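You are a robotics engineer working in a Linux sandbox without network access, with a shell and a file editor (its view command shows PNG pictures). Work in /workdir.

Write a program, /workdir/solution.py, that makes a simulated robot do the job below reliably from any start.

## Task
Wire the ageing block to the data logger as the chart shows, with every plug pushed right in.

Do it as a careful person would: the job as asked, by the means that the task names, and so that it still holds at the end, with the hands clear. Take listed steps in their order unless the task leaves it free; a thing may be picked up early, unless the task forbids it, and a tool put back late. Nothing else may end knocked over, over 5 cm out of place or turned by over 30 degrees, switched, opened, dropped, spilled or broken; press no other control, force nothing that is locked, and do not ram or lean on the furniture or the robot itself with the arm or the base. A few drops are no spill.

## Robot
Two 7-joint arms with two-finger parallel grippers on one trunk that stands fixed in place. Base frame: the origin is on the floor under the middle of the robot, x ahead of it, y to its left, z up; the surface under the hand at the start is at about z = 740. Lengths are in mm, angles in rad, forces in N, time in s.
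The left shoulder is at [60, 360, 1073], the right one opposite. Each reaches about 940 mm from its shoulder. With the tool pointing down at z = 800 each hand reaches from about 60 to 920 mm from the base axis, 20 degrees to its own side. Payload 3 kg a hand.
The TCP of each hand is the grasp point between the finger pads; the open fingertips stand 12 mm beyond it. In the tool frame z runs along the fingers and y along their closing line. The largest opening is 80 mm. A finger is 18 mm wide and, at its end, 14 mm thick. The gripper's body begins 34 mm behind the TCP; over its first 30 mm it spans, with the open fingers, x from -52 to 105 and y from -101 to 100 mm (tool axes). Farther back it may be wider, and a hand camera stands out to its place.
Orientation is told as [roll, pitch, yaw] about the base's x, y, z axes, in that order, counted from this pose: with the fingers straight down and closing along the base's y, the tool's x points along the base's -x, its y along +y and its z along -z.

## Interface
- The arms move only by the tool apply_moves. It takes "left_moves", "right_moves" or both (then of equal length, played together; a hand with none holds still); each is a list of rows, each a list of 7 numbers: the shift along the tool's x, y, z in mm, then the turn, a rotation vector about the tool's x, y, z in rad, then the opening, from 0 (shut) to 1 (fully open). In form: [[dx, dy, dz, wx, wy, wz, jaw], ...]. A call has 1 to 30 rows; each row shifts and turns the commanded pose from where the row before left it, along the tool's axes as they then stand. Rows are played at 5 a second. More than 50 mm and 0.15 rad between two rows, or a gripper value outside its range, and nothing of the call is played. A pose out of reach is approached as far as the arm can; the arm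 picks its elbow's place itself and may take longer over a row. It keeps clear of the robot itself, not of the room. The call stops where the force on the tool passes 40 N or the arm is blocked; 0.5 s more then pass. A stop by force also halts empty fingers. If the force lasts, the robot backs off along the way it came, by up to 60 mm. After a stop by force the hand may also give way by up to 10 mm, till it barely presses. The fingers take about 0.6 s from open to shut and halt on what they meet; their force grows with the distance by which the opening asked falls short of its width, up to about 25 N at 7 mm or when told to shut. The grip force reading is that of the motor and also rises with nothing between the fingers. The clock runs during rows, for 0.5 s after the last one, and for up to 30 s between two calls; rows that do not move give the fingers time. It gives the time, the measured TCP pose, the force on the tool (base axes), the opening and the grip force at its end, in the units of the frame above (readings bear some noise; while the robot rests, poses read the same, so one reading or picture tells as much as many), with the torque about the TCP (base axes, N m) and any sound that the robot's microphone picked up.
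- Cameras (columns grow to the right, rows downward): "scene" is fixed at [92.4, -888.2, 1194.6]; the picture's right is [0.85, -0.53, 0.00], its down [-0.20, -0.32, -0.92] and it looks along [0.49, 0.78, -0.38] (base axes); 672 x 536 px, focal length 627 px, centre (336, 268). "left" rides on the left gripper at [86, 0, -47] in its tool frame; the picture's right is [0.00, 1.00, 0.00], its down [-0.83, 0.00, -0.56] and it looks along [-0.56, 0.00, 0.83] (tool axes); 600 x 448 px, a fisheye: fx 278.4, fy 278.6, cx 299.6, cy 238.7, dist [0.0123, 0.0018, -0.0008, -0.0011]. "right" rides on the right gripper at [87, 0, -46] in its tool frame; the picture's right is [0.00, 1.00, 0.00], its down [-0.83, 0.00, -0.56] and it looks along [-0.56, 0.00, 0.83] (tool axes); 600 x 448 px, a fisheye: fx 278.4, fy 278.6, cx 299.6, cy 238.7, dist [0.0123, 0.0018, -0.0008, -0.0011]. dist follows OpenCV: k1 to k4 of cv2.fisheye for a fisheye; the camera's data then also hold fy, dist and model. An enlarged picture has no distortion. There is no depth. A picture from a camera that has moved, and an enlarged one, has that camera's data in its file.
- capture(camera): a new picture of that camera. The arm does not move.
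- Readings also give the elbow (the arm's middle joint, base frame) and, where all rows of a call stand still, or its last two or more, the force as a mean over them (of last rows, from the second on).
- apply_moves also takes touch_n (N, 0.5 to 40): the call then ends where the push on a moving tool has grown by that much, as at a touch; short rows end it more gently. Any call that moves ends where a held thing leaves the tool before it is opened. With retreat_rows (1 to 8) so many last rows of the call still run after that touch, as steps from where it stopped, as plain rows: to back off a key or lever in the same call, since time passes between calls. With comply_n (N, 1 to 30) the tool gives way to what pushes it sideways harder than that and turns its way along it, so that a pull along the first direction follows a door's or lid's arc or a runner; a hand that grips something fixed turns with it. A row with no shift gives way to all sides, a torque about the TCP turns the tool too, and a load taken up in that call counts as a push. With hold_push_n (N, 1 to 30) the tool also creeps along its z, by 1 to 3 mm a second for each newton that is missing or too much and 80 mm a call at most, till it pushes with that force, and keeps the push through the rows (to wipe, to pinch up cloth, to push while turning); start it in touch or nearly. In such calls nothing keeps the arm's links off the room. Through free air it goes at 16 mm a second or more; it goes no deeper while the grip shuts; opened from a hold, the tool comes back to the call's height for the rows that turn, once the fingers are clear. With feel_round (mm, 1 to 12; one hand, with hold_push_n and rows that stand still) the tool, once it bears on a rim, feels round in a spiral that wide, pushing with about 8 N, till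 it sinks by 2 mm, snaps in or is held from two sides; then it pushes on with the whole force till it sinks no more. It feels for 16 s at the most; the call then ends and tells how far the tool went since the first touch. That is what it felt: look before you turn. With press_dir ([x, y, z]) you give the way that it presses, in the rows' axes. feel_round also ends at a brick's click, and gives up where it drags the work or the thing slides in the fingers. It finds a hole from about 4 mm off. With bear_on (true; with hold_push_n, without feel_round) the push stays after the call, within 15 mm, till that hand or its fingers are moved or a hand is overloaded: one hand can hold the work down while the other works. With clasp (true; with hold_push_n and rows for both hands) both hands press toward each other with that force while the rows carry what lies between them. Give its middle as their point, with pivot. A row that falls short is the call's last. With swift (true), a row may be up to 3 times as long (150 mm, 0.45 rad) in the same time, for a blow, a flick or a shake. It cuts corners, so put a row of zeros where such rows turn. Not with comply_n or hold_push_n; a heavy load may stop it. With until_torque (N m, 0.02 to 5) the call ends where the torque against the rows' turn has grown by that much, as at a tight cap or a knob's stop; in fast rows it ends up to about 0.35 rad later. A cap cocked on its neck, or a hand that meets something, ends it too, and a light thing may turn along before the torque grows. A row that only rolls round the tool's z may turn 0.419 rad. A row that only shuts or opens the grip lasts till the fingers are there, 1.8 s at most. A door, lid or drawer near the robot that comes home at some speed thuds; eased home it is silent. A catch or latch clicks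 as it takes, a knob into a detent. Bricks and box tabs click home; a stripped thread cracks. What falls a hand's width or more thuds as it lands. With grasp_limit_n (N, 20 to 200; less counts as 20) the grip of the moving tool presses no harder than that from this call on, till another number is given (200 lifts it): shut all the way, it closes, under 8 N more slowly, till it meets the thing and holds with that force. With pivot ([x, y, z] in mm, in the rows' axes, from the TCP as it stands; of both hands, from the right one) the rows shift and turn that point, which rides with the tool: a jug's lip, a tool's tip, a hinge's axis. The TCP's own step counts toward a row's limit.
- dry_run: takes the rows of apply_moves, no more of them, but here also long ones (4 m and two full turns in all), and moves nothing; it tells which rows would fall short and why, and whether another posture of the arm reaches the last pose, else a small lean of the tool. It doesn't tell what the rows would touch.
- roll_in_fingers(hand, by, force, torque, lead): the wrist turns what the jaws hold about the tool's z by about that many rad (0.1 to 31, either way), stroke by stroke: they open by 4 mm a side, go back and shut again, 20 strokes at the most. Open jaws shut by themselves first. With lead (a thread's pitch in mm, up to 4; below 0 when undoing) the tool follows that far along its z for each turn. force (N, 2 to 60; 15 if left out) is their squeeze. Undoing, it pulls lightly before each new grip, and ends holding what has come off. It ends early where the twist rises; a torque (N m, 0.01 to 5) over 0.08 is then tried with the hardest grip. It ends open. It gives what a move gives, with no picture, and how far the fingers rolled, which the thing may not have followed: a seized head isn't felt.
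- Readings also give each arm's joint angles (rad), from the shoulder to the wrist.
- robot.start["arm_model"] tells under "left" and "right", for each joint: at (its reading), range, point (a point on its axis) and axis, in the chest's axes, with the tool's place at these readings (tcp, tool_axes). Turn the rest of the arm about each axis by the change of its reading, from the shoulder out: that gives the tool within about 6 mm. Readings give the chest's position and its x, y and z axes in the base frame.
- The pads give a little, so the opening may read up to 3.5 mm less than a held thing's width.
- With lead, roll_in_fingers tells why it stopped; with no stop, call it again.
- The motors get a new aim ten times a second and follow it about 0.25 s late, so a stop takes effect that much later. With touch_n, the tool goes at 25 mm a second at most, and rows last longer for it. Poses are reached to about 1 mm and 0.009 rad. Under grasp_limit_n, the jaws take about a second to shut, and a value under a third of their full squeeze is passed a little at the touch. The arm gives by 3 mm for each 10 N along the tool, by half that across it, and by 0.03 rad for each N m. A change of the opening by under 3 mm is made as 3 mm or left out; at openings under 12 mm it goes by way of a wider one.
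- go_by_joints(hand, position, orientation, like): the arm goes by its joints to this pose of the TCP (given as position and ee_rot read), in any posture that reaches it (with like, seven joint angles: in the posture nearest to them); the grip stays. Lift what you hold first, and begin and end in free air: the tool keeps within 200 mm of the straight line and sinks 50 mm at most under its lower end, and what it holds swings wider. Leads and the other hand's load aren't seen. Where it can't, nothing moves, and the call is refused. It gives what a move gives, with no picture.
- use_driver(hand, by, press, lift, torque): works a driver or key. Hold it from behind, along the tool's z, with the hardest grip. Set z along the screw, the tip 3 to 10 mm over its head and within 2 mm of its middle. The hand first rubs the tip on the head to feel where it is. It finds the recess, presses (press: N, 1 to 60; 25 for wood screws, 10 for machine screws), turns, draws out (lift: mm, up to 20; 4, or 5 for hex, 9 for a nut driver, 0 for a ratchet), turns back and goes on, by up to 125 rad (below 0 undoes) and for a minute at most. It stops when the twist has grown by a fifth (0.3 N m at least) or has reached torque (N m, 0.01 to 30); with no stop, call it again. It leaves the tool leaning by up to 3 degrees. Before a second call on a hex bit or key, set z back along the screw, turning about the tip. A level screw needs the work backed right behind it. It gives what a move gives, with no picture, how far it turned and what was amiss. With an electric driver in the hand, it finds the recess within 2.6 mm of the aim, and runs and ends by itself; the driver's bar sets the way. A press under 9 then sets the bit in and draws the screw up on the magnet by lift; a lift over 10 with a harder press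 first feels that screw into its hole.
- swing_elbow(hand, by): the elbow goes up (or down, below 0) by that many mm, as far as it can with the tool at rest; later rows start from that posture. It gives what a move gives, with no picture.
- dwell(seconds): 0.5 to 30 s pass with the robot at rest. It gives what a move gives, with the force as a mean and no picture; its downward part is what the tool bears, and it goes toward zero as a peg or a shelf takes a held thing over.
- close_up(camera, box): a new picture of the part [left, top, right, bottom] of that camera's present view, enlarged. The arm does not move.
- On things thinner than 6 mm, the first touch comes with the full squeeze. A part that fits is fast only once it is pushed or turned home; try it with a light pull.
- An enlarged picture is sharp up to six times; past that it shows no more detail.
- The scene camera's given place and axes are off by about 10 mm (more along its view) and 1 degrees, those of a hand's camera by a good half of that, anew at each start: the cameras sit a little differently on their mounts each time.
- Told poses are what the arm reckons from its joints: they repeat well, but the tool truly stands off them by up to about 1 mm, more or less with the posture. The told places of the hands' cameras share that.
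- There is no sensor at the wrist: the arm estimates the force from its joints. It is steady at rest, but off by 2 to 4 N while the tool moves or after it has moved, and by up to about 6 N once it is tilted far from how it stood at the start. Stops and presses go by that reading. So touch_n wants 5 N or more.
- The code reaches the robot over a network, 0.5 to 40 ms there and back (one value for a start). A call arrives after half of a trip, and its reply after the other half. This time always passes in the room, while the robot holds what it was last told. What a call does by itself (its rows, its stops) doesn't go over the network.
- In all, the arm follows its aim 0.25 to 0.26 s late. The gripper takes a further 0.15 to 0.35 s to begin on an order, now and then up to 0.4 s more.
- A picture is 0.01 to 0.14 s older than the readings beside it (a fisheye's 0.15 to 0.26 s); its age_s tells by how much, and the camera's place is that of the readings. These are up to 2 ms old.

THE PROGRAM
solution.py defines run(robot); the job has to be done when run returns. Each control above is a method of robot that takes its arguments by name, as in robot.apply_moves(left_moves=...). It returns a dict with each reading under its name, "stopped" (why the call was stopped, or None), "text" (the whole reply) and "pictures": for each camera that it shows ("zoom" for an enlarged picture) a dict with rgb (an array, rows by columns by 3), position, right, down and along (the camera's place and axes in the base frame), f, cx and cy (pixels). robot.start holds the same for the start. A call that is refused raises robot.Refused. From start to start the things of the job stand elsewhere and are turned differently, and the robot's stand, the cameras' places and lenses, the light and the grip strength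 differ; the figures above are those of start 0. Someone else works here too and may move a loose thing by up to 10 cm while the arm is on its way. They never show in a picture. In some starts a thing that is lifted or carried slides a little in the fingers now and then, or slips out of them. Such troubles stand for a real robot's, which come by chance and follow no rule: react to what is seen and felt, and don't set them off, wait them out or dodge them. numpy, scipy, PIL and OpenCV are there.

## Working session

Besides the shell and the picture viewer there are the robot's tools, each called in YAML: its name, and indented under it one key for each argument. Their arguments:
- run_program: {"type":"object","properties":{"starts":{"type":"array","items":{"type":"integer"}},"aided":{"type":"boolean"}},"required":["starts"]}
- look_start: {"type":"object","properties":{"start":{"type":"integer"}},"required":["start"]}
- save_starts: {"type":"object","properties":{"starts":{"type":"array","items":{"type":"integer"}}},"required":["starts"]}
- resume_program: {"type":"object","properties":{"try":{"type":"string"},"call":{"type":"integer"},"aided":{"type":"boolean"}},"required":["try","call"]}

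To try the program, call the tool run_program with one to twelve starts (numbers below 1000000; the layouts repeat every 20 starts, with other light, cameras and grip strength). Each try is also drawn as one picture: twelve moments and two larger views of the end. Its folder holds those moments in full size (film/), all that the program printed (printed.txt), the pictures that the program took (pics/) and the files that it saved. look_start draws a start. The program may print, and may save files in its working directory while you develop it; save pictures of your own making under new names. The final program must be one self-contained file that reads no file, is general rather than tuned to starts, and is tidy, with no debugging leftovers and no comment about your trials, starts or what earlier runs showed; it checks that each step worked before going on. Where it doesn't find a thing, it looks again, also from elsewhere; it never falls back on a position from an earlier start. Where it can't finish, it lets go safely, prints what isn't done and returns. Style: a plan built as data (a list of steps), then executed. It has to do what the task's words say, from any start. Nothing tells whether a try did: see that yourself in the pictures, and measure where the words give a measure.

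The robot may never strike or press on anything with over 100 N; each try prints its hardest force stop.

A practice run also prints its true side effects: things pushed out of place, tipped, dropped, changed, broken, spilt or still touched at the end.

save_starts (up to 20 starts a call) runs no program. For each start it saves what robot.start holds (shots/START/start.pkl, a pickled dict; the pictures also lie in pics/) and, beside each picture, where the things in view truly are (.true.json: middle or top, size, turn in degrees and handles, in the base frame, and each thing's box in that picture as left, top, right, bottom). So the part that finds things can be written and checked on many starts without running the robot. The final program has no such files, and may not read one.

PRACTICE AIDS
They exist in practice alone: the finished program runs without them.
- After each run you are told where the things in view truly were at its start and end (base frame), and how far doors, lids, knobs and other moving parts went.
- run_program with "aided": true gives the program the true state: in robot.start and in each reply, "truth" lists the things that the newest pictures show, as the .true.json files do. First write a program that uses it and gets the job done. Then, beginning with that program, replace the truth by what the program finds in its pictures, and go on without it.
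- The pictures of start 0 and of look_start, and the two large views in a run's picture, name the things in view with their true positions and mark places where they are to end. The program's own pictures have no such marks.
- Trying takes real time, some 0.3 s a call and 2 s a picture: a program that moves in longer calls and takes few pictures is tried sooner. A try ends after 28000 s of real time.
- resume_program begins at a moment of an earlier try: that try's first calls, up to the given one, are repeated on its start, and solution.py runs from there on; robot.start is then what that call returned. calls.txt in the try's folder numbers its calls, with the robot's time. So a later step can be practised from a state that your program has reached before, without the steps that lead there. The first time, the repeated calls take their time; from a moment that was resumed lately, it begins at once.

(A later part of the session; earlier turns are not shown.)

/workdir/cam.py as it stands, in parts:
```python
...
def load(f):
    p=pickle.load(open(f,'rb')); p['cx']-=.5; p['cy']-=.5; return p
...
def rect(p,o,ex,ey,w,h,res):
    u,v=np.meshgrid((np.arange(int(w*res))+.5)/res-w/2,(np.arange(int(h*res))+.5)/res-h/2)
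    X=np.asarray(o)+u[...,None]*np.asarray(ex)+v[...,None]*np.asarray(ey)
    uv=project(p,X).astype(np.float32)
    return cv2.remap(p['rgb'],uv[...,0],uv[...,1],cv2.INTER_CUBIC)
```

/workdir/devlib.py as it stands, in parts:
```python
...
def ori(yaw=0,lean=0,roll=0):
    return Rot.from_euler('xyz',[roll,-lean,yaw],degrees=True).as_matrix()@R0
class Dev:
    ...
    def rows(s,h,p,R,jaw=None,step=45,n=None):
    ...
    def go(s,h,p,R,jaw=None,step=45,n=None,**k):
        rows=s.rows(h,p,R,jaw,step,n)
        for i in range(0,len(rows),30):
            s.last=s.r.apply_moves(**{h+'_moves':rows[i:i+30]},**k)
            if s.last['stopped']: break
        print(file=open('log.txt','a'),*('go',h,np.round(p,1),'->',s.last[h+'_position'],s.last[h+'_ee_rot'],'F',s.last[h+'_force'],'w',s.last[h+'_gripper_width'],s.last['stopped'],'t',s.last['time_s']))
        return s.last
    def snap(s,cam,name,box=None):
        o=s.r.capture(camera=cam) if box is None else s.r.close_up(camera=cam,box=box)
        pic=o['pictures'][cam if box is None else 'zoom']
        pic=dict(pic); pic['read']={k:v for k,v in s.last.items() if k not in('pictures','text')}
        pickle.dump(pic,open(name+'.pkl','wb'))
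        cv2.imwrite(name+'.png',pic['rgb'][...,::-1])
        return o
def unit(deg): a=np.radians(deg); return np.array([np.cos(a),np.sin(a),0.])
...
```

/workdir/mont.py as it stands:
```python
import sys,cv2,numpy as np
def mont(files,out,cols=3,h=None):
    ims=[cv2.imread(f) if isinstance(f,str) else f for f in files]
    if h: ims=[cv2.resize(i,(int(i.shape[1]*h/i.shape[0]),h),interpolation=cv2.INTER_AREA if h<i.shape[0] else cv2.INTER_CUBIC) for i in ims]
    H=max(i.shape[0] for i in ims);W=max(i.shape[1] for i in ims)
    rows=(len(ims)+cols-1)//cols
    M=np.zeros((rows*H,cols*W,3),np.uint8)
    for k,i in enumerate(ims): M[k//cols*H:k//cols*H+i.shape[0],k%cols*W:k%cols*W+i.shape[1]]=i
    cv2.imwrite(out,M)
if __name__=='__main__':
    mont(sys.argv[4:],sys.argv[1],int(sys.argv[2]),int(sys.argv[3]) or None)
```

```bash
cd /workdir; df -h . | tail -1; ls runs/006_start9 runs/007_start9 runs/004_start0 runs/005_start0| tr '\n' ' '; python ba0.py | head -24
```

```text
/dev/vda        252G  2.0G   80G   3% /
runs/004_start0: c0.pkl c0.png c1.pkl c1.png c2.pkl c2.png c3.pkl c3.png c3s.pkl c3s.png c4.pkl c4.png c4s.pkl c4s.png c5.pkl c5.png c5s.pkl c5s.png c5z.pkl c5z.png calls.txt film film.png pics printed.txt solution.py  runs/005_start0: c5s.pkl c5s.png c5z.pkl c5z.png calls.txt film film.png pics printed.txt solution.py  runs/006_start9: black1_0.pkl black1_0.png black1_1.pkl black1_1.png black1_2.pkl black1_2.png black1_3.pkl black1_3.png black1_4.pkl black1_4.png black2_0.pkl black2_0.png black2_1.pkl black2_1.png black2_2.pkl black2_2.png black2_3.pkl black2_3.png black2_4.pkl black2_4.png blue1_0.pkl blue1_0.png blue1_1.pkl blue1_1.png blue1_2.pkl blue1_2.png blue1_3.pkl blue1_3.png blue1_4.pkl blue1_4.png blue2_0.pkl blue2_0.png blue2_1.pkl blue2_1.png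 blue2_2.pkl blue2_2.png blue2_3.pkl blue2_3.png blue2_4.pkl blue2_4.png calls.txt film film.png green1_0.pkl green1_0.png green1_1.pkl green1_1.png green1_2.pkl green1_2.png green1_3.pkl green1_3.png green1_4.pkl green1_4.png green2_0.pkl green2_0.png green2_1.pkl green2_1.png green2_2.pkl green2_2.png green2_3.pkl green2_3.png green2_4.pkl green2_4.png pics printed.txt red1_0.pkl red1_0.png red1_1.pkl red1_1.png red1_2.pkl red1_2.png red1_3.pkl red1_3.png red1_4.pkl red1_4.png red2_0.pkl red2_0.png red2_1.pkl red2_1.png red2_2.pkl red2_2.png red2_3.pkl red2_3.png red2_4.pkl red2_4.png solution.py yellow1_0.pkl yellow1_0.png yellow1_1.pkl yellow1_1.png yellow1_2.pkl yellow1_2.png yellow1_3.pkl yellow1_3.png yellow1_4.pkl yellow1_4.png yellow2_0.pkl yellow2_0.png yellow2_1.pkl yellow2_1.png yellow2_2.pkl yellow2_2.png yellow2_3.pkl yellow2_3.png yellow2_4.pkl yellow2_4.png  runs/007_start9: calls.txt film film.png pics printed.txt solution.py 82 [-1.58750e+01 -8.33100e+00  2.92300e+00  1.60000e-02  3.00000e-03
  6.00000e-03  6.43062e+02 -1.77734e+02 -1.89000e-01  5.95251e+02
  4.79200e+01  2.40000e-02  7.87614e+02  4.01260e+01  1.00600e+00] 1.0616299879720537
100 [-1.73960e+01 -9.44700e+00  1.21000e+00  1.50000e-02  3.00000e-03
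  2.00000e-03  6.44791e+02 -1.77951e+02 -1.85000e-01  5.96379e+02
  4.74350e+01  2.80000e-02  7.89033e+02  3.99710e+01  1.01000e+00] 1.0175117172565962
93 [-1.87850e+01 -1.03940e+01  2.36000e+00  1.30000e-02  4.00000e-03
 -1.00000e-03  6.44976e+02 -1.78069e+02 -1.83000e-01  5.96364e+02
  4.70380e+01  2.70000e-02  7.89257e+02  3.99680e+01  1.00200e+00] 0.973468994648885
0 8 [-0.6  -0.42] [0.92 0.27]
1 7 [-1.05 -0.38] [1.11 0.2 ]
2 4 [-0.16  1.52] [0.01 0.03]
3 4 [-0.75 -0.33] [0.12 0.05]
4 7 [ 1.33 -0.26] [0.31 0.08]
5 3 [ 0.61 -0.33] [0.08 0.03]
6 6 [0.28 1.03] [0.24 0.21]
7 5 [0.4  1.12] [0.15 0.24]
8 7 [0.37 0.06] [0.3  0.09]
9 5 [-0.32 -0.06] [0.45 0.14]
10 7 [-0.7   0.18] [0.48 0.21]
11 5 [-1.03  0.49] [0.4  0.33]
12 5 [-1.18 -0.17] [0.28 0.08]
13 5 [-1.39 -0.42] [0.32 0.1 ]
14 10 [2.18 0.08] [0.52 0.23]
```

```bash
cd /workdir; python ba0.py | tail -12; cd runs/006_start9; python ../../mont.py ../../v/m.png 3 448 black1_0.png black1_1.png black1_2.png blue2_1.png yellow2_1.png red2_3.png
```

```text
[ 87.22  -0.18 -46.32] [-2.000e-04  1.000e+00 -4.000e-04 -8.265e-01 -3.000e-04 -5.629e-01
 -5.629e-01  3.000e-04  8.265e-01]
[ 87.24  -0.32 -46.35] [ 1.700e-03  1.000e+00 -6.000e-04 -8.268e-01  1.100e-03 -5.625e-01
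 -5.624e-01  1.400e-03  8.268e-01]
[ 87.28  -0.23 -46.69] [ 1.600e-03  1.000e+00 -1.900e-03 -8.270e-01  3.000e-04 -5.621e-01
 -5.622e-01  2.500e-03  8.271e-01]
[ 8.711e+01  4.000e-02 -4.648e+01] [ 1.800e-03  1.000e+00 -1.600e-03 -8.271e-01  6.000e-04 -5.621e-01
 -5.621e-01  2.400e-03  8.270e-01]
[ 86.79  -0.31 -46.45] [ 1.300e-03  1.000e+00 -1.800e-03 -8.268e-01  1.000e-04 -5.626e-01
 -5.626e-01  2.200e-03  8.266e-01]
[ 86.94   0.16 -46.64] [ 3.000e-04  1.000e+00 -1.000e-03 -8.265e-01 -3.000e-04 -5.628e-01
 -5.628e-01  9.000e-04  8.265e-01]
```

View /workdir/v/m.png

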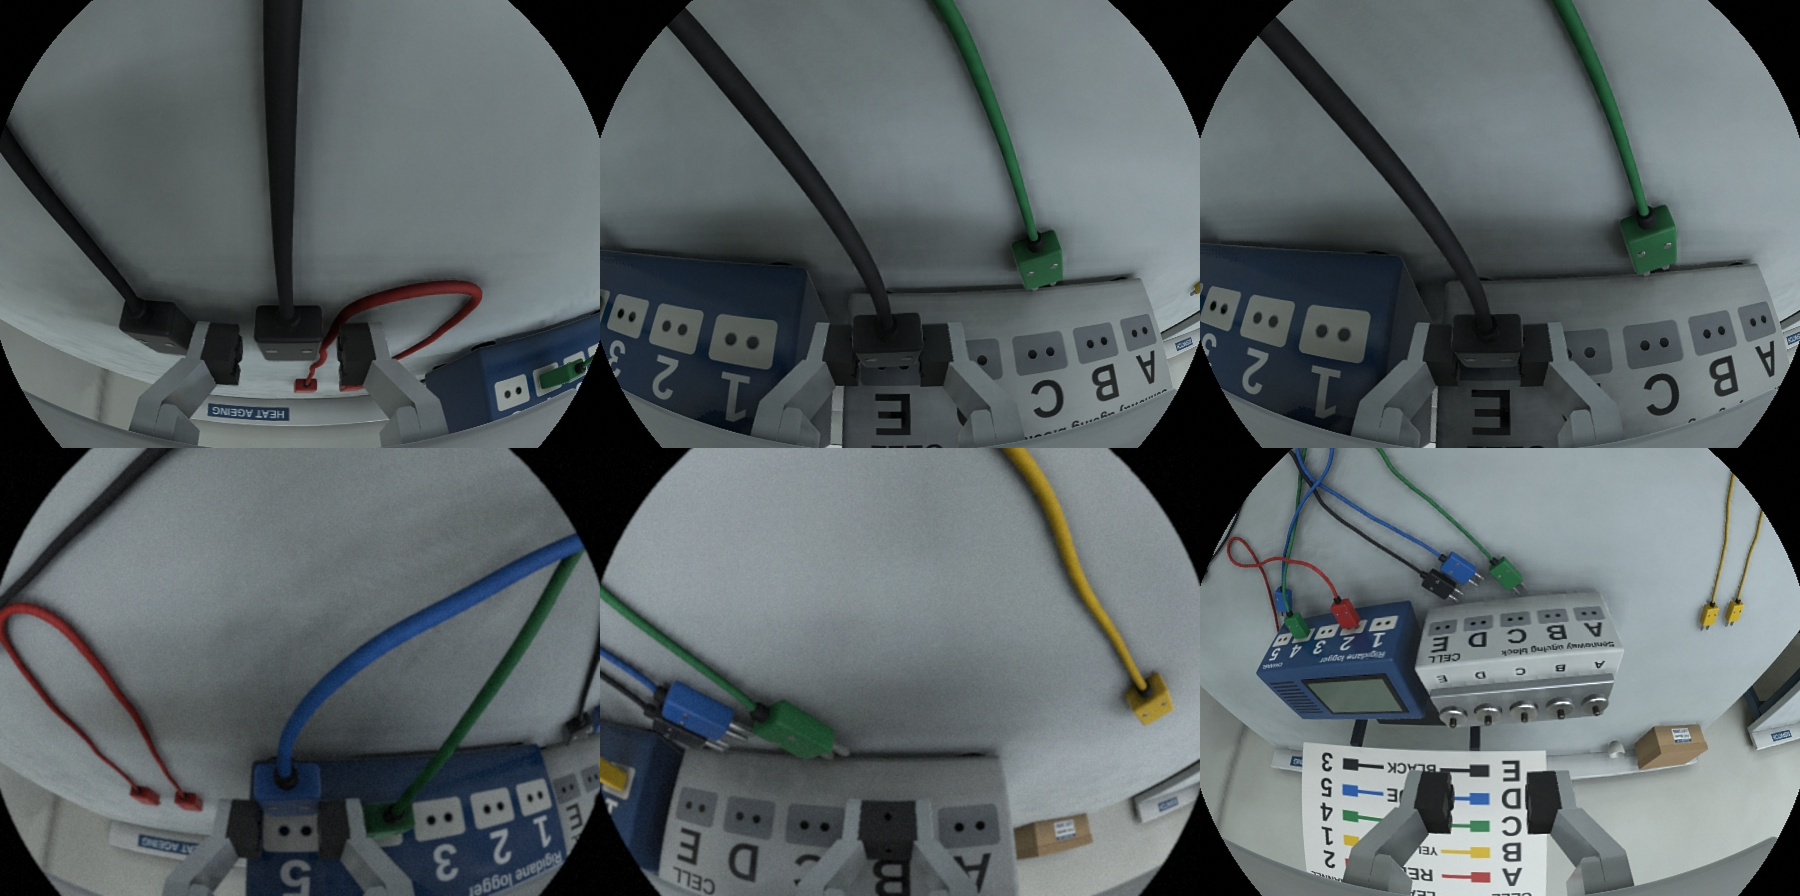

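```bash
cd /workdir; cat > solution.py <<'E'
import sys; sys.path.insert(0,'/workdir')
from devlib import *
import json
def L(*a): print(*a,file=open('log.txt','a'))
def run(robot):
    d=Dev(robot); B={}
    def look(h,name):
        d.go(h,[450,-60,980],ori(0,25)); robot.dwell(seconds=.5)
        for t in d.snap(h,name)['truth']:
            if t['name'] in('ageing block','data logger','wiring chart'): B[t['name']]=t; L(name,t['name'],t['centre'],t['yaw'],t['tilt'],t['size'])
    d.go('left',[350,500,1020],ori(0,0)); d.go('right',[480,-380,1000],ori(0,0))
    h='right'
    d.go(h,[480,-380,900],ori(0,-25))
    for j in(1,.5,0):
        d.go(h,[480,-380,900],ori(0,-25),jaw=j,n=3); robot.dwell(seconds=.5); d.snap(h,f'f{j}'); d.snap(h,f'f{j}z',[150,225,450,448])
    for dx in([1,0,0],[0,.5,0],[0,0,.5],[0,-1,0],[-.3,0,0]):
        p0=np.array(d.last[h+'_position']); d.last=robot.apply_moves(right_moves=[[*dx,0,0,0,0]]); L('small',dx,np.array(d.last[h+'_position'])-p0)
    o=robot.dry_run(right_moves=[[-900,0,0,0,0,0,0]]); L({k:v for k,v in o.items() if k!='pictures'})
    o=robot.dry_run(right_moves=[[-20,0,0,0,0,0,0]]); L({k:v for k,v in o.items() if k!='pictures'})
    look(h,'a')
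    t=B['data logger']; b=t['yaw']+90; c=np.array([*t['centre'][:2],0.]); n=unit(b); e=unit(b-90)
    if B['ageing block']['centre'][0]<c[0]:
        p=c-e*75+n*(60+22)
        d.go(h,p-n*60+Z*900,ori(b,0)); d.go(h,p+Z*880,ori(b,0),step=20); d.snap('scene','s0')
        d.go(h,p+Z*829,ori(b,0),step=10)
        for k in range(1,7): d.go(h,p-n*(13+9*k)+Z*829,ori(b,0),step=4)
        d.snap('scene','s1')
        d.go(h,p-n*60+Z*829,ori(b,0),step=10);d.go(h,p-n*60+Z*900,ori(b,0),step=20)
    else:
        p=c-e*80-n*(60+22)
        d.go(h,p+Z*900,ori(b,25)); d.go(h,p+Z*812,ori(b,25),step=20); d.snap('scene','s0')
        for k in range(1,8): d.go(h,p+n*(9+10*k)+Z*812,ori(b,25),step=4)
        d.snap('scene','s1')
        d.go(h,p+Z*812,ori(b,25),step=20); d.go(h,p+Z*900,ori(b,25))
    look(h,'b'); L(d.last['text'])
E
```

```text
(no output)
```

run_program:
  starts: [0,15]
  aided: true

```text
start 0: the program crashed; ended at 18 s after 25 calls; force stops 0; side effects: none; picture: runs/010_start0/film.png
truly, at the start (base frame, mm): red lead middle [504.0, -344.0, 742.0]; red plug middle [645.0, -335.0, 746.0], turned -97.0 degrees; red plug middle [639.0, -384.0, 746.0], turned -97.0 degrees; yellow lead middle [457.0, 398.0, 742.0]; yellow plug middle [597.0, 382.0, 746.0], turned -107.0 degrees; yellow plug middle [583.0, 334.0, 746.0], turned -107.0 degrees; green lead middle [561.0, -12.0, 742.0]; green plug middle [545.0, -156.0, 746.0], turned 151.0 degrees; green plug middle [502.0, -131.0, 746.0], turned 151.0 degrees; blue lead middle [442.0, 282.0, 742.0]; blue plug middle [581.0, 261.0, 746.0], turned -109.0 degrees; blue plug middle [565.0, 214.0, 746.0], turned -109.0 degrees; black lead middle [530.0, -558.0, 742.0]; black plug middle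 [638.0, -467.0, 746.0], turned -60.0 degrees; black plug middle [663.0, -510.0, 746.0], turned -60.0 degrees; ageing block middle [654.0, 49.0, 800.0], turned -89.0 degrees
truly, at the end (base frame, mm): red lead middle [504.0, -344.0, 742.0]; red plug middle [645.0, -335.0, 746.0], turned -97.0 degrees; red plug middle [639.0, -384.0, 746.0], turned -97.0 degrees; yellow lead middle [457.0, 398.0, 742.0]; yellow plug middle [597.0, 382.0, 746.0], turned -107.0 degrees; yellow plug middle [583.0, 334.0, 746.0], turned -107.0 degrees; green lead middle [561.0, -12.0, 742.0]; green plug middle [545.0, -156.0, 746.0], turned 151.0 degrees; green plug middle [502.0, -131.0, 746.0], turned 151.0 degrees; blue lead middle [442.0, 282.0, 742.0]; blue plug middle [581.0, 261.0, 746.0], turned -109.0 degrees; blue plug middle [565.0, 214.0, 746.0], turned -109.0 degrees; black lead middle [530.0, -558.0, 742.0]; black plug middle [638.0, -467.0, 746.0], turned -60.0 degrees; black plug middle [663.0, -510.0, 746.0], turned -60.0 degrees; ageing block middle [654.0, 49.0, 800.0], turned -89.0 degrees
Traceback (most recent call last):
  File "solution.py", line 21, in run
    t=B['data logger']; b=t['yaw']+90; c=np.array([*t['centre'][:2],0.]); n=unit(b); e=unit(b-90)
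      ~^^^^^^^^^^^^^^^
KeyError: 'data logger'

start 15: the program crashed; ended at 19 s after 25 calls; force stops 0; side effects: none; picture: runs/010_start15/film.png
truly, at the start (base frame, mm): red lead middle [463.0, -378.0, 741.0]; red plug middle [593.0, -324.0, 746.0], turned -77.0 degrees; red plug middle [604.0, -372.0, 746.0], turned -77.0 degrees; yellow lead middle [658.0, 250.0, 742.0]; yellow plug middle [782.0, 306.0, 746.0], turned -67.0 degrees; yellow plug middle [801.0, 260.0, 746.0], turned -67.0 degrees; green lead middle [440.0, -90.0, 740.0]; green plug middle [532.0, -197.0, 746.0], turned -149.0 degrees; green plug middle [489.0, -222.0, 746.0], turned -149.0 degrees; blue lead middle [477.0, 100.0, 742.0]; blue plug middle [582.0, 194.0, 746.0], turned -59.0 degrees; blue plug middle [609.0, 152.0, 746.0], turned -59.0 degrees; black lead middle [718.0, -494.0, 742.0]; black plug middle [814.0, -390.0, 746.0], turned -53.0 degrees; black plug middle [844.0, -430.0, 746.0], turned -53.0 degrees; ageing block middle [762.0, 47.0, 800.0], turned -77.0 degrees
truly, at the end (base frame, mm): red lead middle [463.0, -378.0, 741.0]; red plug middle [593.0, -324.0, 746.0], turned -77.0 degrees; red plug middle [604.0, -372.0, 746.0], turned -77.0 degrees; yellow lead middle [658.0, 250.0, 742.0]; yellow plug middle [782.0, 306.0, 746.0], turned -67.0 degrees; yellow plug middle [801.0, 260.0, 746.0], turned -67.0 degrees; green lead middle [440.0, -90.0, 740.0]; green plug middle [532.0, -197.0, 746.0], turned -149.0 degrees; green plug middle [489.0, -222.0, 746.0], turned -149.0 degrees; blue lead middle [477.0, 100.0, 742.0]; blue plug middle [582.0, 194.0, 746.0], turned -59.0 degrees; blue plug middle [609.0, 152.0, 746.0],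 turned -59.0 degrees; black lead middle [718.0, -494.0, 742.0]; black plug middle [814.0, -390.0, 746.0], turned -53.0 degrees; black plug middle [844.0, -430.0, 746.0], turned -53.0 degrees; data logger middle [730.0, -197.0, 790.0], turned -89.0 degrees
Traceback (most recent call last):
  File "solution.py", line 22, in run
    if B['ageing block']['centre'][0]<c[0]:
       ~^^^^^^^^^^^^^^^^
KeyError: 'ageing block'
```

```bash
cd /workdir; grep -v '^go' runs/010_start0/log.txt | cut -c1-900; python mont.py v/m.png 3 448 runs/010_start0/f{1,0.5,0}z.png runs/010_start15/f{1,0.5,0}z.png
```

```text
small [1, 0, 0] [-0.9  0.8 -0.5]
small [0, 0.5, 0] [ 0.1 -0.1  0.1]
small [0, 0, 0.5] [0. 0. 0.]
small [0, -1, 0] [0. 0. 0.]
small [-0.3, 0, 0] [0. 0. 0.]
{'stopped': None, 'text': 'right hand would fall short: row 1 (row 1: the arm is stretched; short by 583.0 mm and 0.0 rad; no clear posture reaches the last pose from here)', 'right hand would fall short': 'row 1 (row 1: the arm is stretched; short by 583.0 mm and 0.0 rad; no clear posture reaches the last pose from here)', 'truth': [{'name': 'red lead', 'centre': [504.0, -344.0, 742.0], 'corners': [[619.0, -332.0, 746.0], [412.0, -317.0, 742.0], [409.0, -355.0, 742.0], [613.0, -381.0, 746.0]], 'top_z': 746.0}, {'name': 'red plug', 'centre': [645.0, -335.0, 746.0], 'size': [22.0, 13.0, 56.0], 'yaw': -97.0, 'tilt': 90, 'foot_top_z': [740.0, 753.0]}, {'name': 'red plug', 'centre': [639.0, -384.0, 746.0], 'size': [22.0, 13.0, 56.0], 'yaw': -97.0, 'tilt': 90, 'foot_top_z': [740.0, 753.0]}, {'name': 'yellow lead', 'centre': [457.0, 398.0, 742.0], 'corners': [[572.0, 389.0, 746.0], [371.0, 441
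{'stopped': None, 'text': 'every row is in reach', 'every row is in reach': '', 'truth': [{'name': 'red lead', 'centre': [504.0, -344.0, 742.0], 'corners': [[619.0, -332.0, 746.0], [412.0, -317.0, 742.0], [409.0, -355.0, 742.0], [613.0, -381.0, 746.0]], 'top_z': 746.0}, {'name': 'red plug', 'centre': [645.0, -335.0, 746.0], 'size': [22.0, 13.0, 56.0], 'yaw': -97.0, 'tilt': 90, 'foot_top_z': [740.0, 753.0]}, {'name': 'red plug', 'centre': [639.0, -384.0, 746.0], 'size': [22.0, 13.0, 56.0], 'yaw': -97.0, 'tilt': 90, 'foot_top_z': [740.0, 753.0]}, {'name': 'yellow lead', 'centre': [457.0, 398.0, 742.0], 'corners': [[572.0, 389.0, 746.0], [371.0, 441.0, 742.0], [364.0, 405.0, 742.0], [558.0, 342.0, 746.0]], 'top_z': 746.0}, {'name': 'yellow plug', 'centre': [597.0, 382.0, 746.0], 'size': [22.0, 13.0, 56.0], 'yaw': -107.0, 'tilt': 90, 'foot_top_z': [740.0, 753.0]}, {'name': 'yellow plug', 'ce
a ageing block [654.0, 49.0, 800.0] -89.0 0 [210.0, 120.0, 120.0]
```

View /workdir/v/m.png

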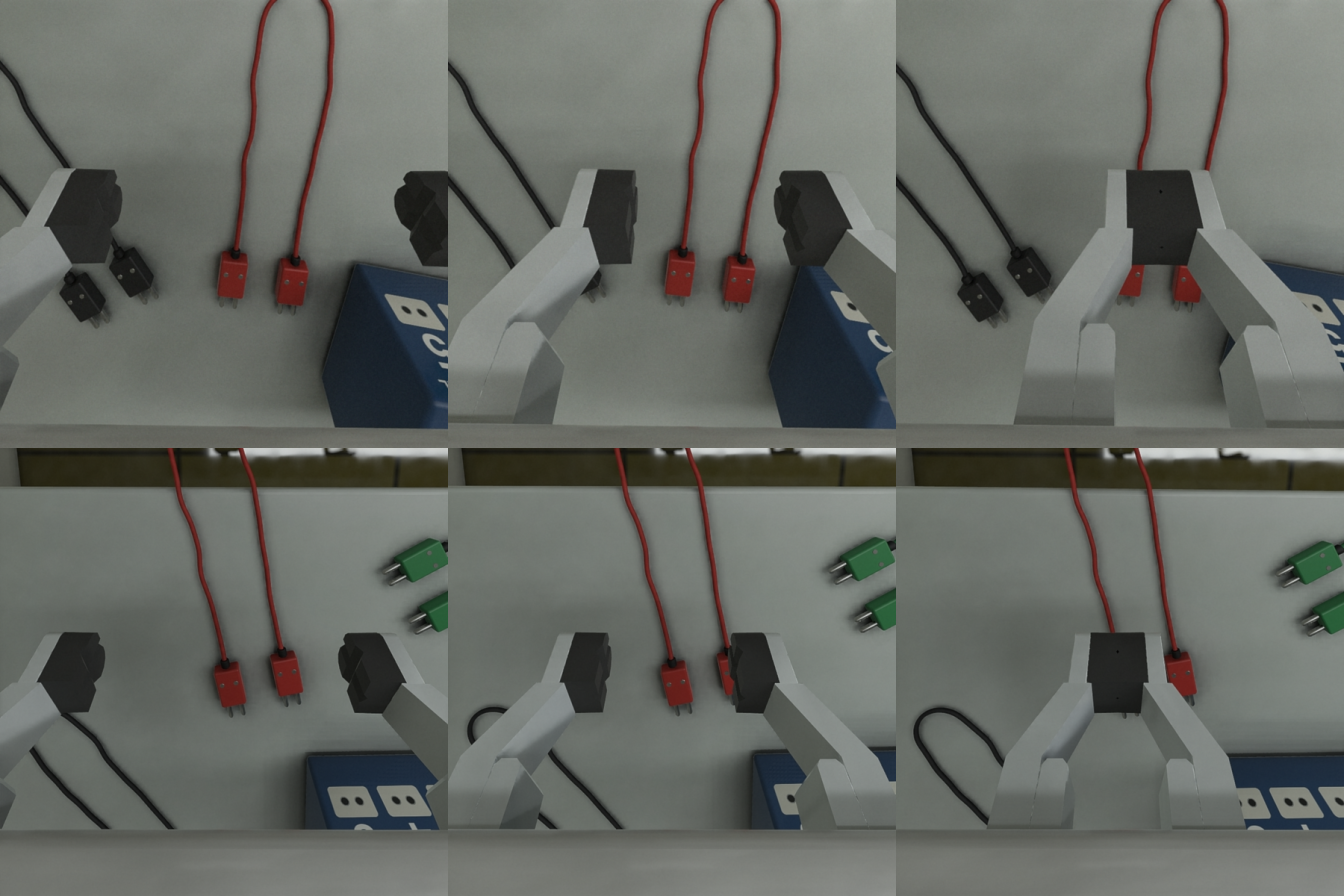

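```bash
cd /workdir; cat > solution.py <<'E'
import sys; sys.path.insert(0,'/workdir')
from devlib import *
import json
def L(*a): print(*a,file=open('log.txt','a'))
def run(robot):
    d=Dev(robot); B={}
    h='right'
    d.go('left',[350,500,1020],ori(0,0))
    d.go(h,[540,-200,830],ori(0,0)); robot.dwell(seconds=.5)
    P0=np.array(d.last[h+'_position'])
    def st(rows,tag):
        d.last=robot.apply_moves(right_moves=[[*x,0,0,0,1] for x in rows]); L(tag,rows[0],len(rows),(np.array(d.last[h+'_position'])-P0).round(1),d.last[h+'_ee_rot'],d.last[h+'_force'])
    for k in range(8): st([[0,.5,0]],'y+')
    for k in range(8): st([[0,-.5,0]],'y-')
    for k in range(6): st([[0,0,.5]],'z+')
    for k in range(3): st([[0,0,-1]],'z-')
    for k in range(4): st([[0,.5,0],[0,0,0],[0,0,0]],'y+ still')
    for k in range(4): st([[5,.5,0],[-5,0,0]],'y+ wiggle')
    for k in range(4): st([[5,0,.5],[-5,0,0]],'z+ wiggle')
    for k in range(3): st([[0,0,0]]*3,'still')
    for k in range(3): st([[40,0,0],[-40,0,0]],'big')
    for k in range(3): st([[0,40,0],[0,-40,0]],'big')
    for k in range(3): st([[0,0,0]]*3,'still')
    L(d.last['text'])
E
```

```text
(no output)
```

run_program:
  starts: [0]
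  aided: true

```text
start 0: the program ran to its end; ended at 47 s after 52 calls; force stops 0; side effects: none; picture: runs/011_start0/film.png
truly, at the start (base frame, mm): red lead middle [504.0, -344.0, 742.0]; red plug middle [645.0, -335.0, 746.0], turned -97.0 degrees; red plug middle [639.0, -384.0, 746.0], turned -97.0 degrees; yellow lead middle [457.0, 398.0, 742.0]; yellow plug middle [597.0, 382.0, 746.0], turned -107.0 degrees; yellow plug middle [583.0, 334.0, 746.0], turned -107.0 degrees; green lead middle [561.0, -12.0, 742.0]; green plug middle [545.0, -156.0, 746.0], turned 151.0 degrees; green plug middle [502.0, -131.0, 746.0], turned 151.0 degrees; blue lead middle [442.0, 282.0, 742.0]; blue plug middle [581.0, 261.0, 746.0], turned -109.0 degrees; blue plug middle [565.0, 214.0, 746.0], turned -109.0 degrees; black lead middle [530.0, -558.0, 742.0]; black plug middle [638.0, -467.0, 746.0], turned -60.0 degrees; black plug middle [663.0, -510.0, 746.0], turned -60.0 degrees; ageing block middle [654.0, 49.0, 800.0], turned -89.0 degrees
truly, at the end (base frame, mm): red lead middle [504.0, -344.0, 742.0]; red plug middle [645.0, -335.0, 746.0], turned -97.0 degrees; red plug middle [639.0, -384.0, 746.0], turned -97.0 degrees; yellow lead middle [457.0, 398.0, 742.0]; yellow plug middle [597.0, 382.0, 746.0], turned -107.0 degrees; yellow plug middle [583.0, 334.0, 746.0], turned -107.0 degrees; green lead middle [561.0, -12.0, 742.0]; green plug middle [545.0, -156.0, 746.0], turned 151.0 degrees; green plug middle [502.0, -131.0, 746.0], turned 151.0 degrees; blue lead middle [442.0, 282.0, 742.0]; blue plug middle [581.0, 261.0, 746.0], turned -109.0 degrees; blue plug middle [565.0, 214.0, 746.0], turned -109.0 degrees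; black lead middle [530.0, -558.0, 742.0]; black plug middle [638.0, -467.0, 746.0], turned -60.0 degrees; black plug middle [663.0, -510.0, 746.0], turned -60.0 degrees; data logger middle [701.0, -190.0, 790.0], turned -101.0 degrees
```

```bash
cd /workdir; cat runs/011_start0/log.txt | cut -c1-300
```

```text
go left [ 350  500 1020] -> [349.8, 500.3, 1019.4] [-0.003, -0.003, -0.002] F [1.1, -1.7, 1.8] w 80.1 None t 2.8
go right [ 540 -200  830] -> [539.8, -200.1, 830.2] [-0.002, 0.002, 0.002] F [1.5, 0.6, 0.2] w 80.1 None t 4.5
y+ [0, 0.5, 0] 1 [ 0.2 -0.2 -0.2] [0.0, -0.002, 0.002] [1.7, 0.1, -0.1]
y+ [0, 0.5, 0] 1 [ 0.7  0.8 -0.4] [0.0, -0.002, 0.0] [2.3, -0.5, -0.1]
y+ [0, 0.5, 0] 1 [-0.2  1.2 -0.2] [0.0, -0.002, 0.0] [2.5, -0.7, 0.1]
y+ [0, 0.5, 0] 1 [0.3 2.1 0. ] [0.0, -0.002, 0.0] [1.7, -0.9, 0.5]
y+ [0, 0.5, 0] 1 [ 0.2  2.  -0.1] [0.0, -0.002, 0.0] [1.8, -1.0, 0.6]
y+ [0, 0.5, 0] 1 [ 0.2  2.  -0.1] [0.0, -0.002, 0.0] [1.7, -0.9, 0.5]
y+ [0, 0.5, 0] 1 [ 0.1  3.4 -0.2] [0.0, -0.002, 0.002] [1.1, -1.6, -0.3]
y+ [0, 0.5, 0] 1 [ 0.1  3.3 -0.3] [0.0, -0.002, 0.0] [1.2, -1.5, -0.3]
y- [0, -0.5, 0] 1 [ 0.1  3.3 -0.3] [0.0, -0.002, 0.0] [1.1, -1.5, -0.4]
y- [0, -0.5, 0] 1 [ 0.1  3.3 -0.3] [0.0, -0.002, 0.0] [1.0, -1.4, -0.3]
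y- [0, -0.5, 0] 1 [ 0.4  2.  -0.2] [0.0, -0.002, 0.0] [0.4, -0.3, -0.6]
y- [0, -0.5, 0] 1 [ 0.4  2.  -0.2] [0.0, -0.002, 0.0] [0.7, -0.4, -0.6]
y- [0, -0.5, 0] 1 [-0.2  1.  -0.3] [0.0, -0.002, 0.0] [1.1, -1.3, -0.2]
y- [0, -0.5, 0] 1 [-0.1  1.1 -0.2] [0.0, -0.002, 0.0] [1.1, -1.0, -0.3]
y- [0, -0.5, 0] 1 [ 0.8  0.9 -0.1] [0.0, -0.002, 0.0] [0.9, -0.3, -0.4]
y- [0, -0.5, 0] 1 [ 0.  -0.4 -0.2] [0.0, -0.002, 0.0] [0.6, -0.1, -0.1]
z+ [0, 0, 0.5] 1 [ 0.  -0.1 -1.1] [0.0, -0.002, 0.0] [0.8, 0.9, -0.3]
z+ [0, 0, 0.5] 1 [ 0.1 -0.1 -1.5] [0.0, -0.002, 0.0] [1.3, 0.4, 0.7]
z+ [0, 0, 0.5] 1 [ 0.1 -0.1 -1.5] [0.0, -0.002, 0.0] [1.3, 0.4, 0.5]
z+ [0, 0, 0.5] 1 [ 0.3 -0.3 -2.5] [0.0, -0.002, 0.0] [1.2, 0.1, -0.4]
z+ [0, 0, 0.5] 1 [ 0.3 -0.3 -2.4] [0.0, -0.002, 0.0] [1.2, 0.1, -0.4]
z+ [0, 0, 0.5] 1 [ 0.1 -0.3 -3.7] [0.0, -0.002, 0.0] [1.5, 0.4, -0.2]
z- [0, 0, -1] 1 [ 0.3 -0.3 -2.5] [0.0, -0.002, 0.0] [1.3, 0.6, -0.1]
z- [0, 0, -1] 1 [ 0.2 -0.2 -1.6] [0.0, -0.002, 0.0] [0.9, 0.0, -0.5]
z- [0, 0, -1] 1 [ 0.1 -0.5 -0.6] [0.0, -0.002, 0.0] [1.0, -0.2, 0.2]
y+ still [0, 0.5, 0] 3 [ 0.1 -0.4 -0.6] [0.0, -0.002, 0.0] [1.3, -0.2, 0.2]
y+ still [0, 0.5, 0] 3 [ 0.2  1.1 -0.4] [0.0, -0.002, 0.002] [1.2, 0.0, -0.2]
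y+ still [0, 0.5, 0] 3 [ 0.2  1.  -0.4] [0.0, -0.002, 0.0] [1.3, 0.0, -0.2]
y+ still [0, 0.5, 0] 3 [ 0.6  1.9 -0.5] [0.0, -0.002, 0.0] [1.0, -0.2, -0.7]
y+ wiggle [5, 0.5, 0] 2 [ 0.1  2.2 -0.5] [0.0, -0.002, 0.0] [1.2, 0.3, -0.5]
y+ wiggle [5, 0.5, 0] 2 [-0.3  2.5  0.1] [0.0, -0.002, 0.0] [-0.3, 0.6, 0.6]
y+ wiggle [5, 0.5, 0] 2 [ 0.6  3.1 -0.6] [0.0, -0.002, 0.0] [1.0, 0.1, -1.1]
y+ wiggle [5, 0.5, 0] 2 [-0.1  3.6 -0.2] [0.0, -0.002, 0.0] [0.1, -0.6, -0.2]
z+ wiggle [5, 0, 0.5] 2 [ 0.   3.5 -0.3] [0.0, -0.002, 0.0] [1.1, 0.2, 0.4]
z+ wiggle [5, 0, 0.5] 2 [-0.2  3.6 -1.3] [0.0, -0.002, 0.002] [2.1, 0.7, -0.9]
z+ wiggle [5, 0, 0.5] 2 [ 0.2  3.5 -1.3] [0.0, -0.002, 0.0] [0.2, 0.7, 0.2]
z+ wiggle [5, 0, 0.5] 2 [ 0.3  3.6 -1.9] [0.0, -0.002, 0.0] [1.5, 0.5, -0.5]
still [0, 0, 0] 3 [ 0.3  3.6 -1.9] [0.0, -0.002, 0.0] [1.4, 0.5, -0.5]
still [0, 0, 0] 3 [ 0.3  3.6 -2. ] [0.0, -0.002, 0.0] [1.6, 0.5, -0.5]
still [0, 0, 0] 3 [ 0.3  3.6 -2. ] [0.0, -0.002, 0.0] [1.6, 0.5, -0.6]
big [40, 0, 0] 2 [-0.7  3.8 -1.8] [0.0, 0.0, 0.0] [0.8, -0.3, -0.9]
big [40, 0, 0] 2 [-0.7  3.5 -2.3] [0.0, 0.0, 0.0] [0.7, -0.2, -0.4]
big [40, 0, 0] 2 [-0.5  4.1 -1.6] [0.0, 0.0, 0.0] [1.5, -0.7, -0.8]
big [0, 40, 0] 2 [-0.1  3.5 -2.7] [0.002, -0.002, 0.0] [0.7, 0.7, -0.2]
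big [0, 40, 0] 2 [ 0.2  4.2 -2.3] [0.002, -0.002, 0.002] [0.7, 0.5, -0.1]
big [0, 40, 0] 2 [ 0.3  3.8 -2.5] [0.002, -0.002, 0.0] [2.0, -0.5, -1.3]
still [0, 0, 0] 3 [ 0.3  3.8 -2.6] [0.0, -0.002, 0.0] [1.6, -0.4, -0.5]
still [0, 0, 0] 3 [ 0.3  3.8 -2.5] [0.0, -0.002, 0.0] [1.7, -0.4, -0.7]
still [0, 0, 0] 3 [ 0.3  3.8 -2.5] [0.0, -0.002, 0.0] [1.8, -0.6, -0.7]
time_s: 47.0
left_position: [349.9, 500.3, 1019.4]
left_ee_rot: [0.0, 0.0, 0.0]
left_force: [0.5, -1.4, 0.3]
left_mean force: [0.45, -1.4, 0.3]
left_ft_torque: [0.11, -0.1, -0.01]
left_gripper_width: 80.1
left_grip_force: 0.1
left_joint angles: [-0.122, -0.7, -0.337, 2.822, -0.255, 1.005, -0.246]
left_elbow: [-85.9, 370.1, 1364.8]
right_position: [540.1, -196.3, 827.7]
right_ee_rot: [0.0, -0.002, 0.0]
right_force: [1.8, -0.6, -0.7]
right_mean force: [1.67, -0.47, -0.56]
right_ft_torque: [0.06, 0.38, -0.12]
right_gripper_width: 80.1
right_grip_force: 0.0
right_joint angles: [0.157, 0.332, 0.157, 2.37, -0.119, 0.445, 0.412]
right_elbow: [234.9, -318.9, 1345.0]
right joints allow a turn about the tool's z of: [2.443, -4.712]
chest position: [0.1, 0.0, 1073.1]
chest axes: [[1.0, 0.0, 0.0], [0.0, 1.0, 0.0], [0.0, 0.0, 1.0]]
```

```bash
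cd /workdir; cat > t1.py <<'E'
from cam import *
from mont import mont
from scipy.spatial.transform import Rotation as Rot
R0=np.diag([-1.,1.,-1.])
ims=[]
for s in(0,15):
  for j in('1','0.5z','0z'):
    p=load(f'runs/010_start{s}/f{j}.pkl'); r=p['read']; R=Rot.from_euler('xyz',r['right_ee_rot']).as_matrix()@R0; t=np.array(r['right_position'])
    print(r['right_gripper_width'],R.T@(p['position']-t),p['f'],p['cx'],p['cy'])
    ims.append(rect(p,t+R@[9,0,0],R[:,1],-R[:,2],150,80,6)[...,::-1])
mont(ims,'v/m.png',2)
E
python t1.py
```

```text
80.1 [ 87.10635361  -0.12817034 -46.88141138] 278.4 299.1 238.2
39.9 [ 87.07735684   0.2307676  -46.38351724] 396.1 298.3 100.8
0.0 [ 87.25773226   0.19468552 -46.34447386] 396.1 298.3 100.8
80.0 [ 85.30280068   0.89003073 -47.49515809] 278.4 299.1 238.2
40.0 [ 85.51587085   0.19083956 -47.70963648] 396.1 298.3 100.8
0.0 [ 86.19602789  -0.09609105 -47.62158694] 396.1 298.3 100.8
```

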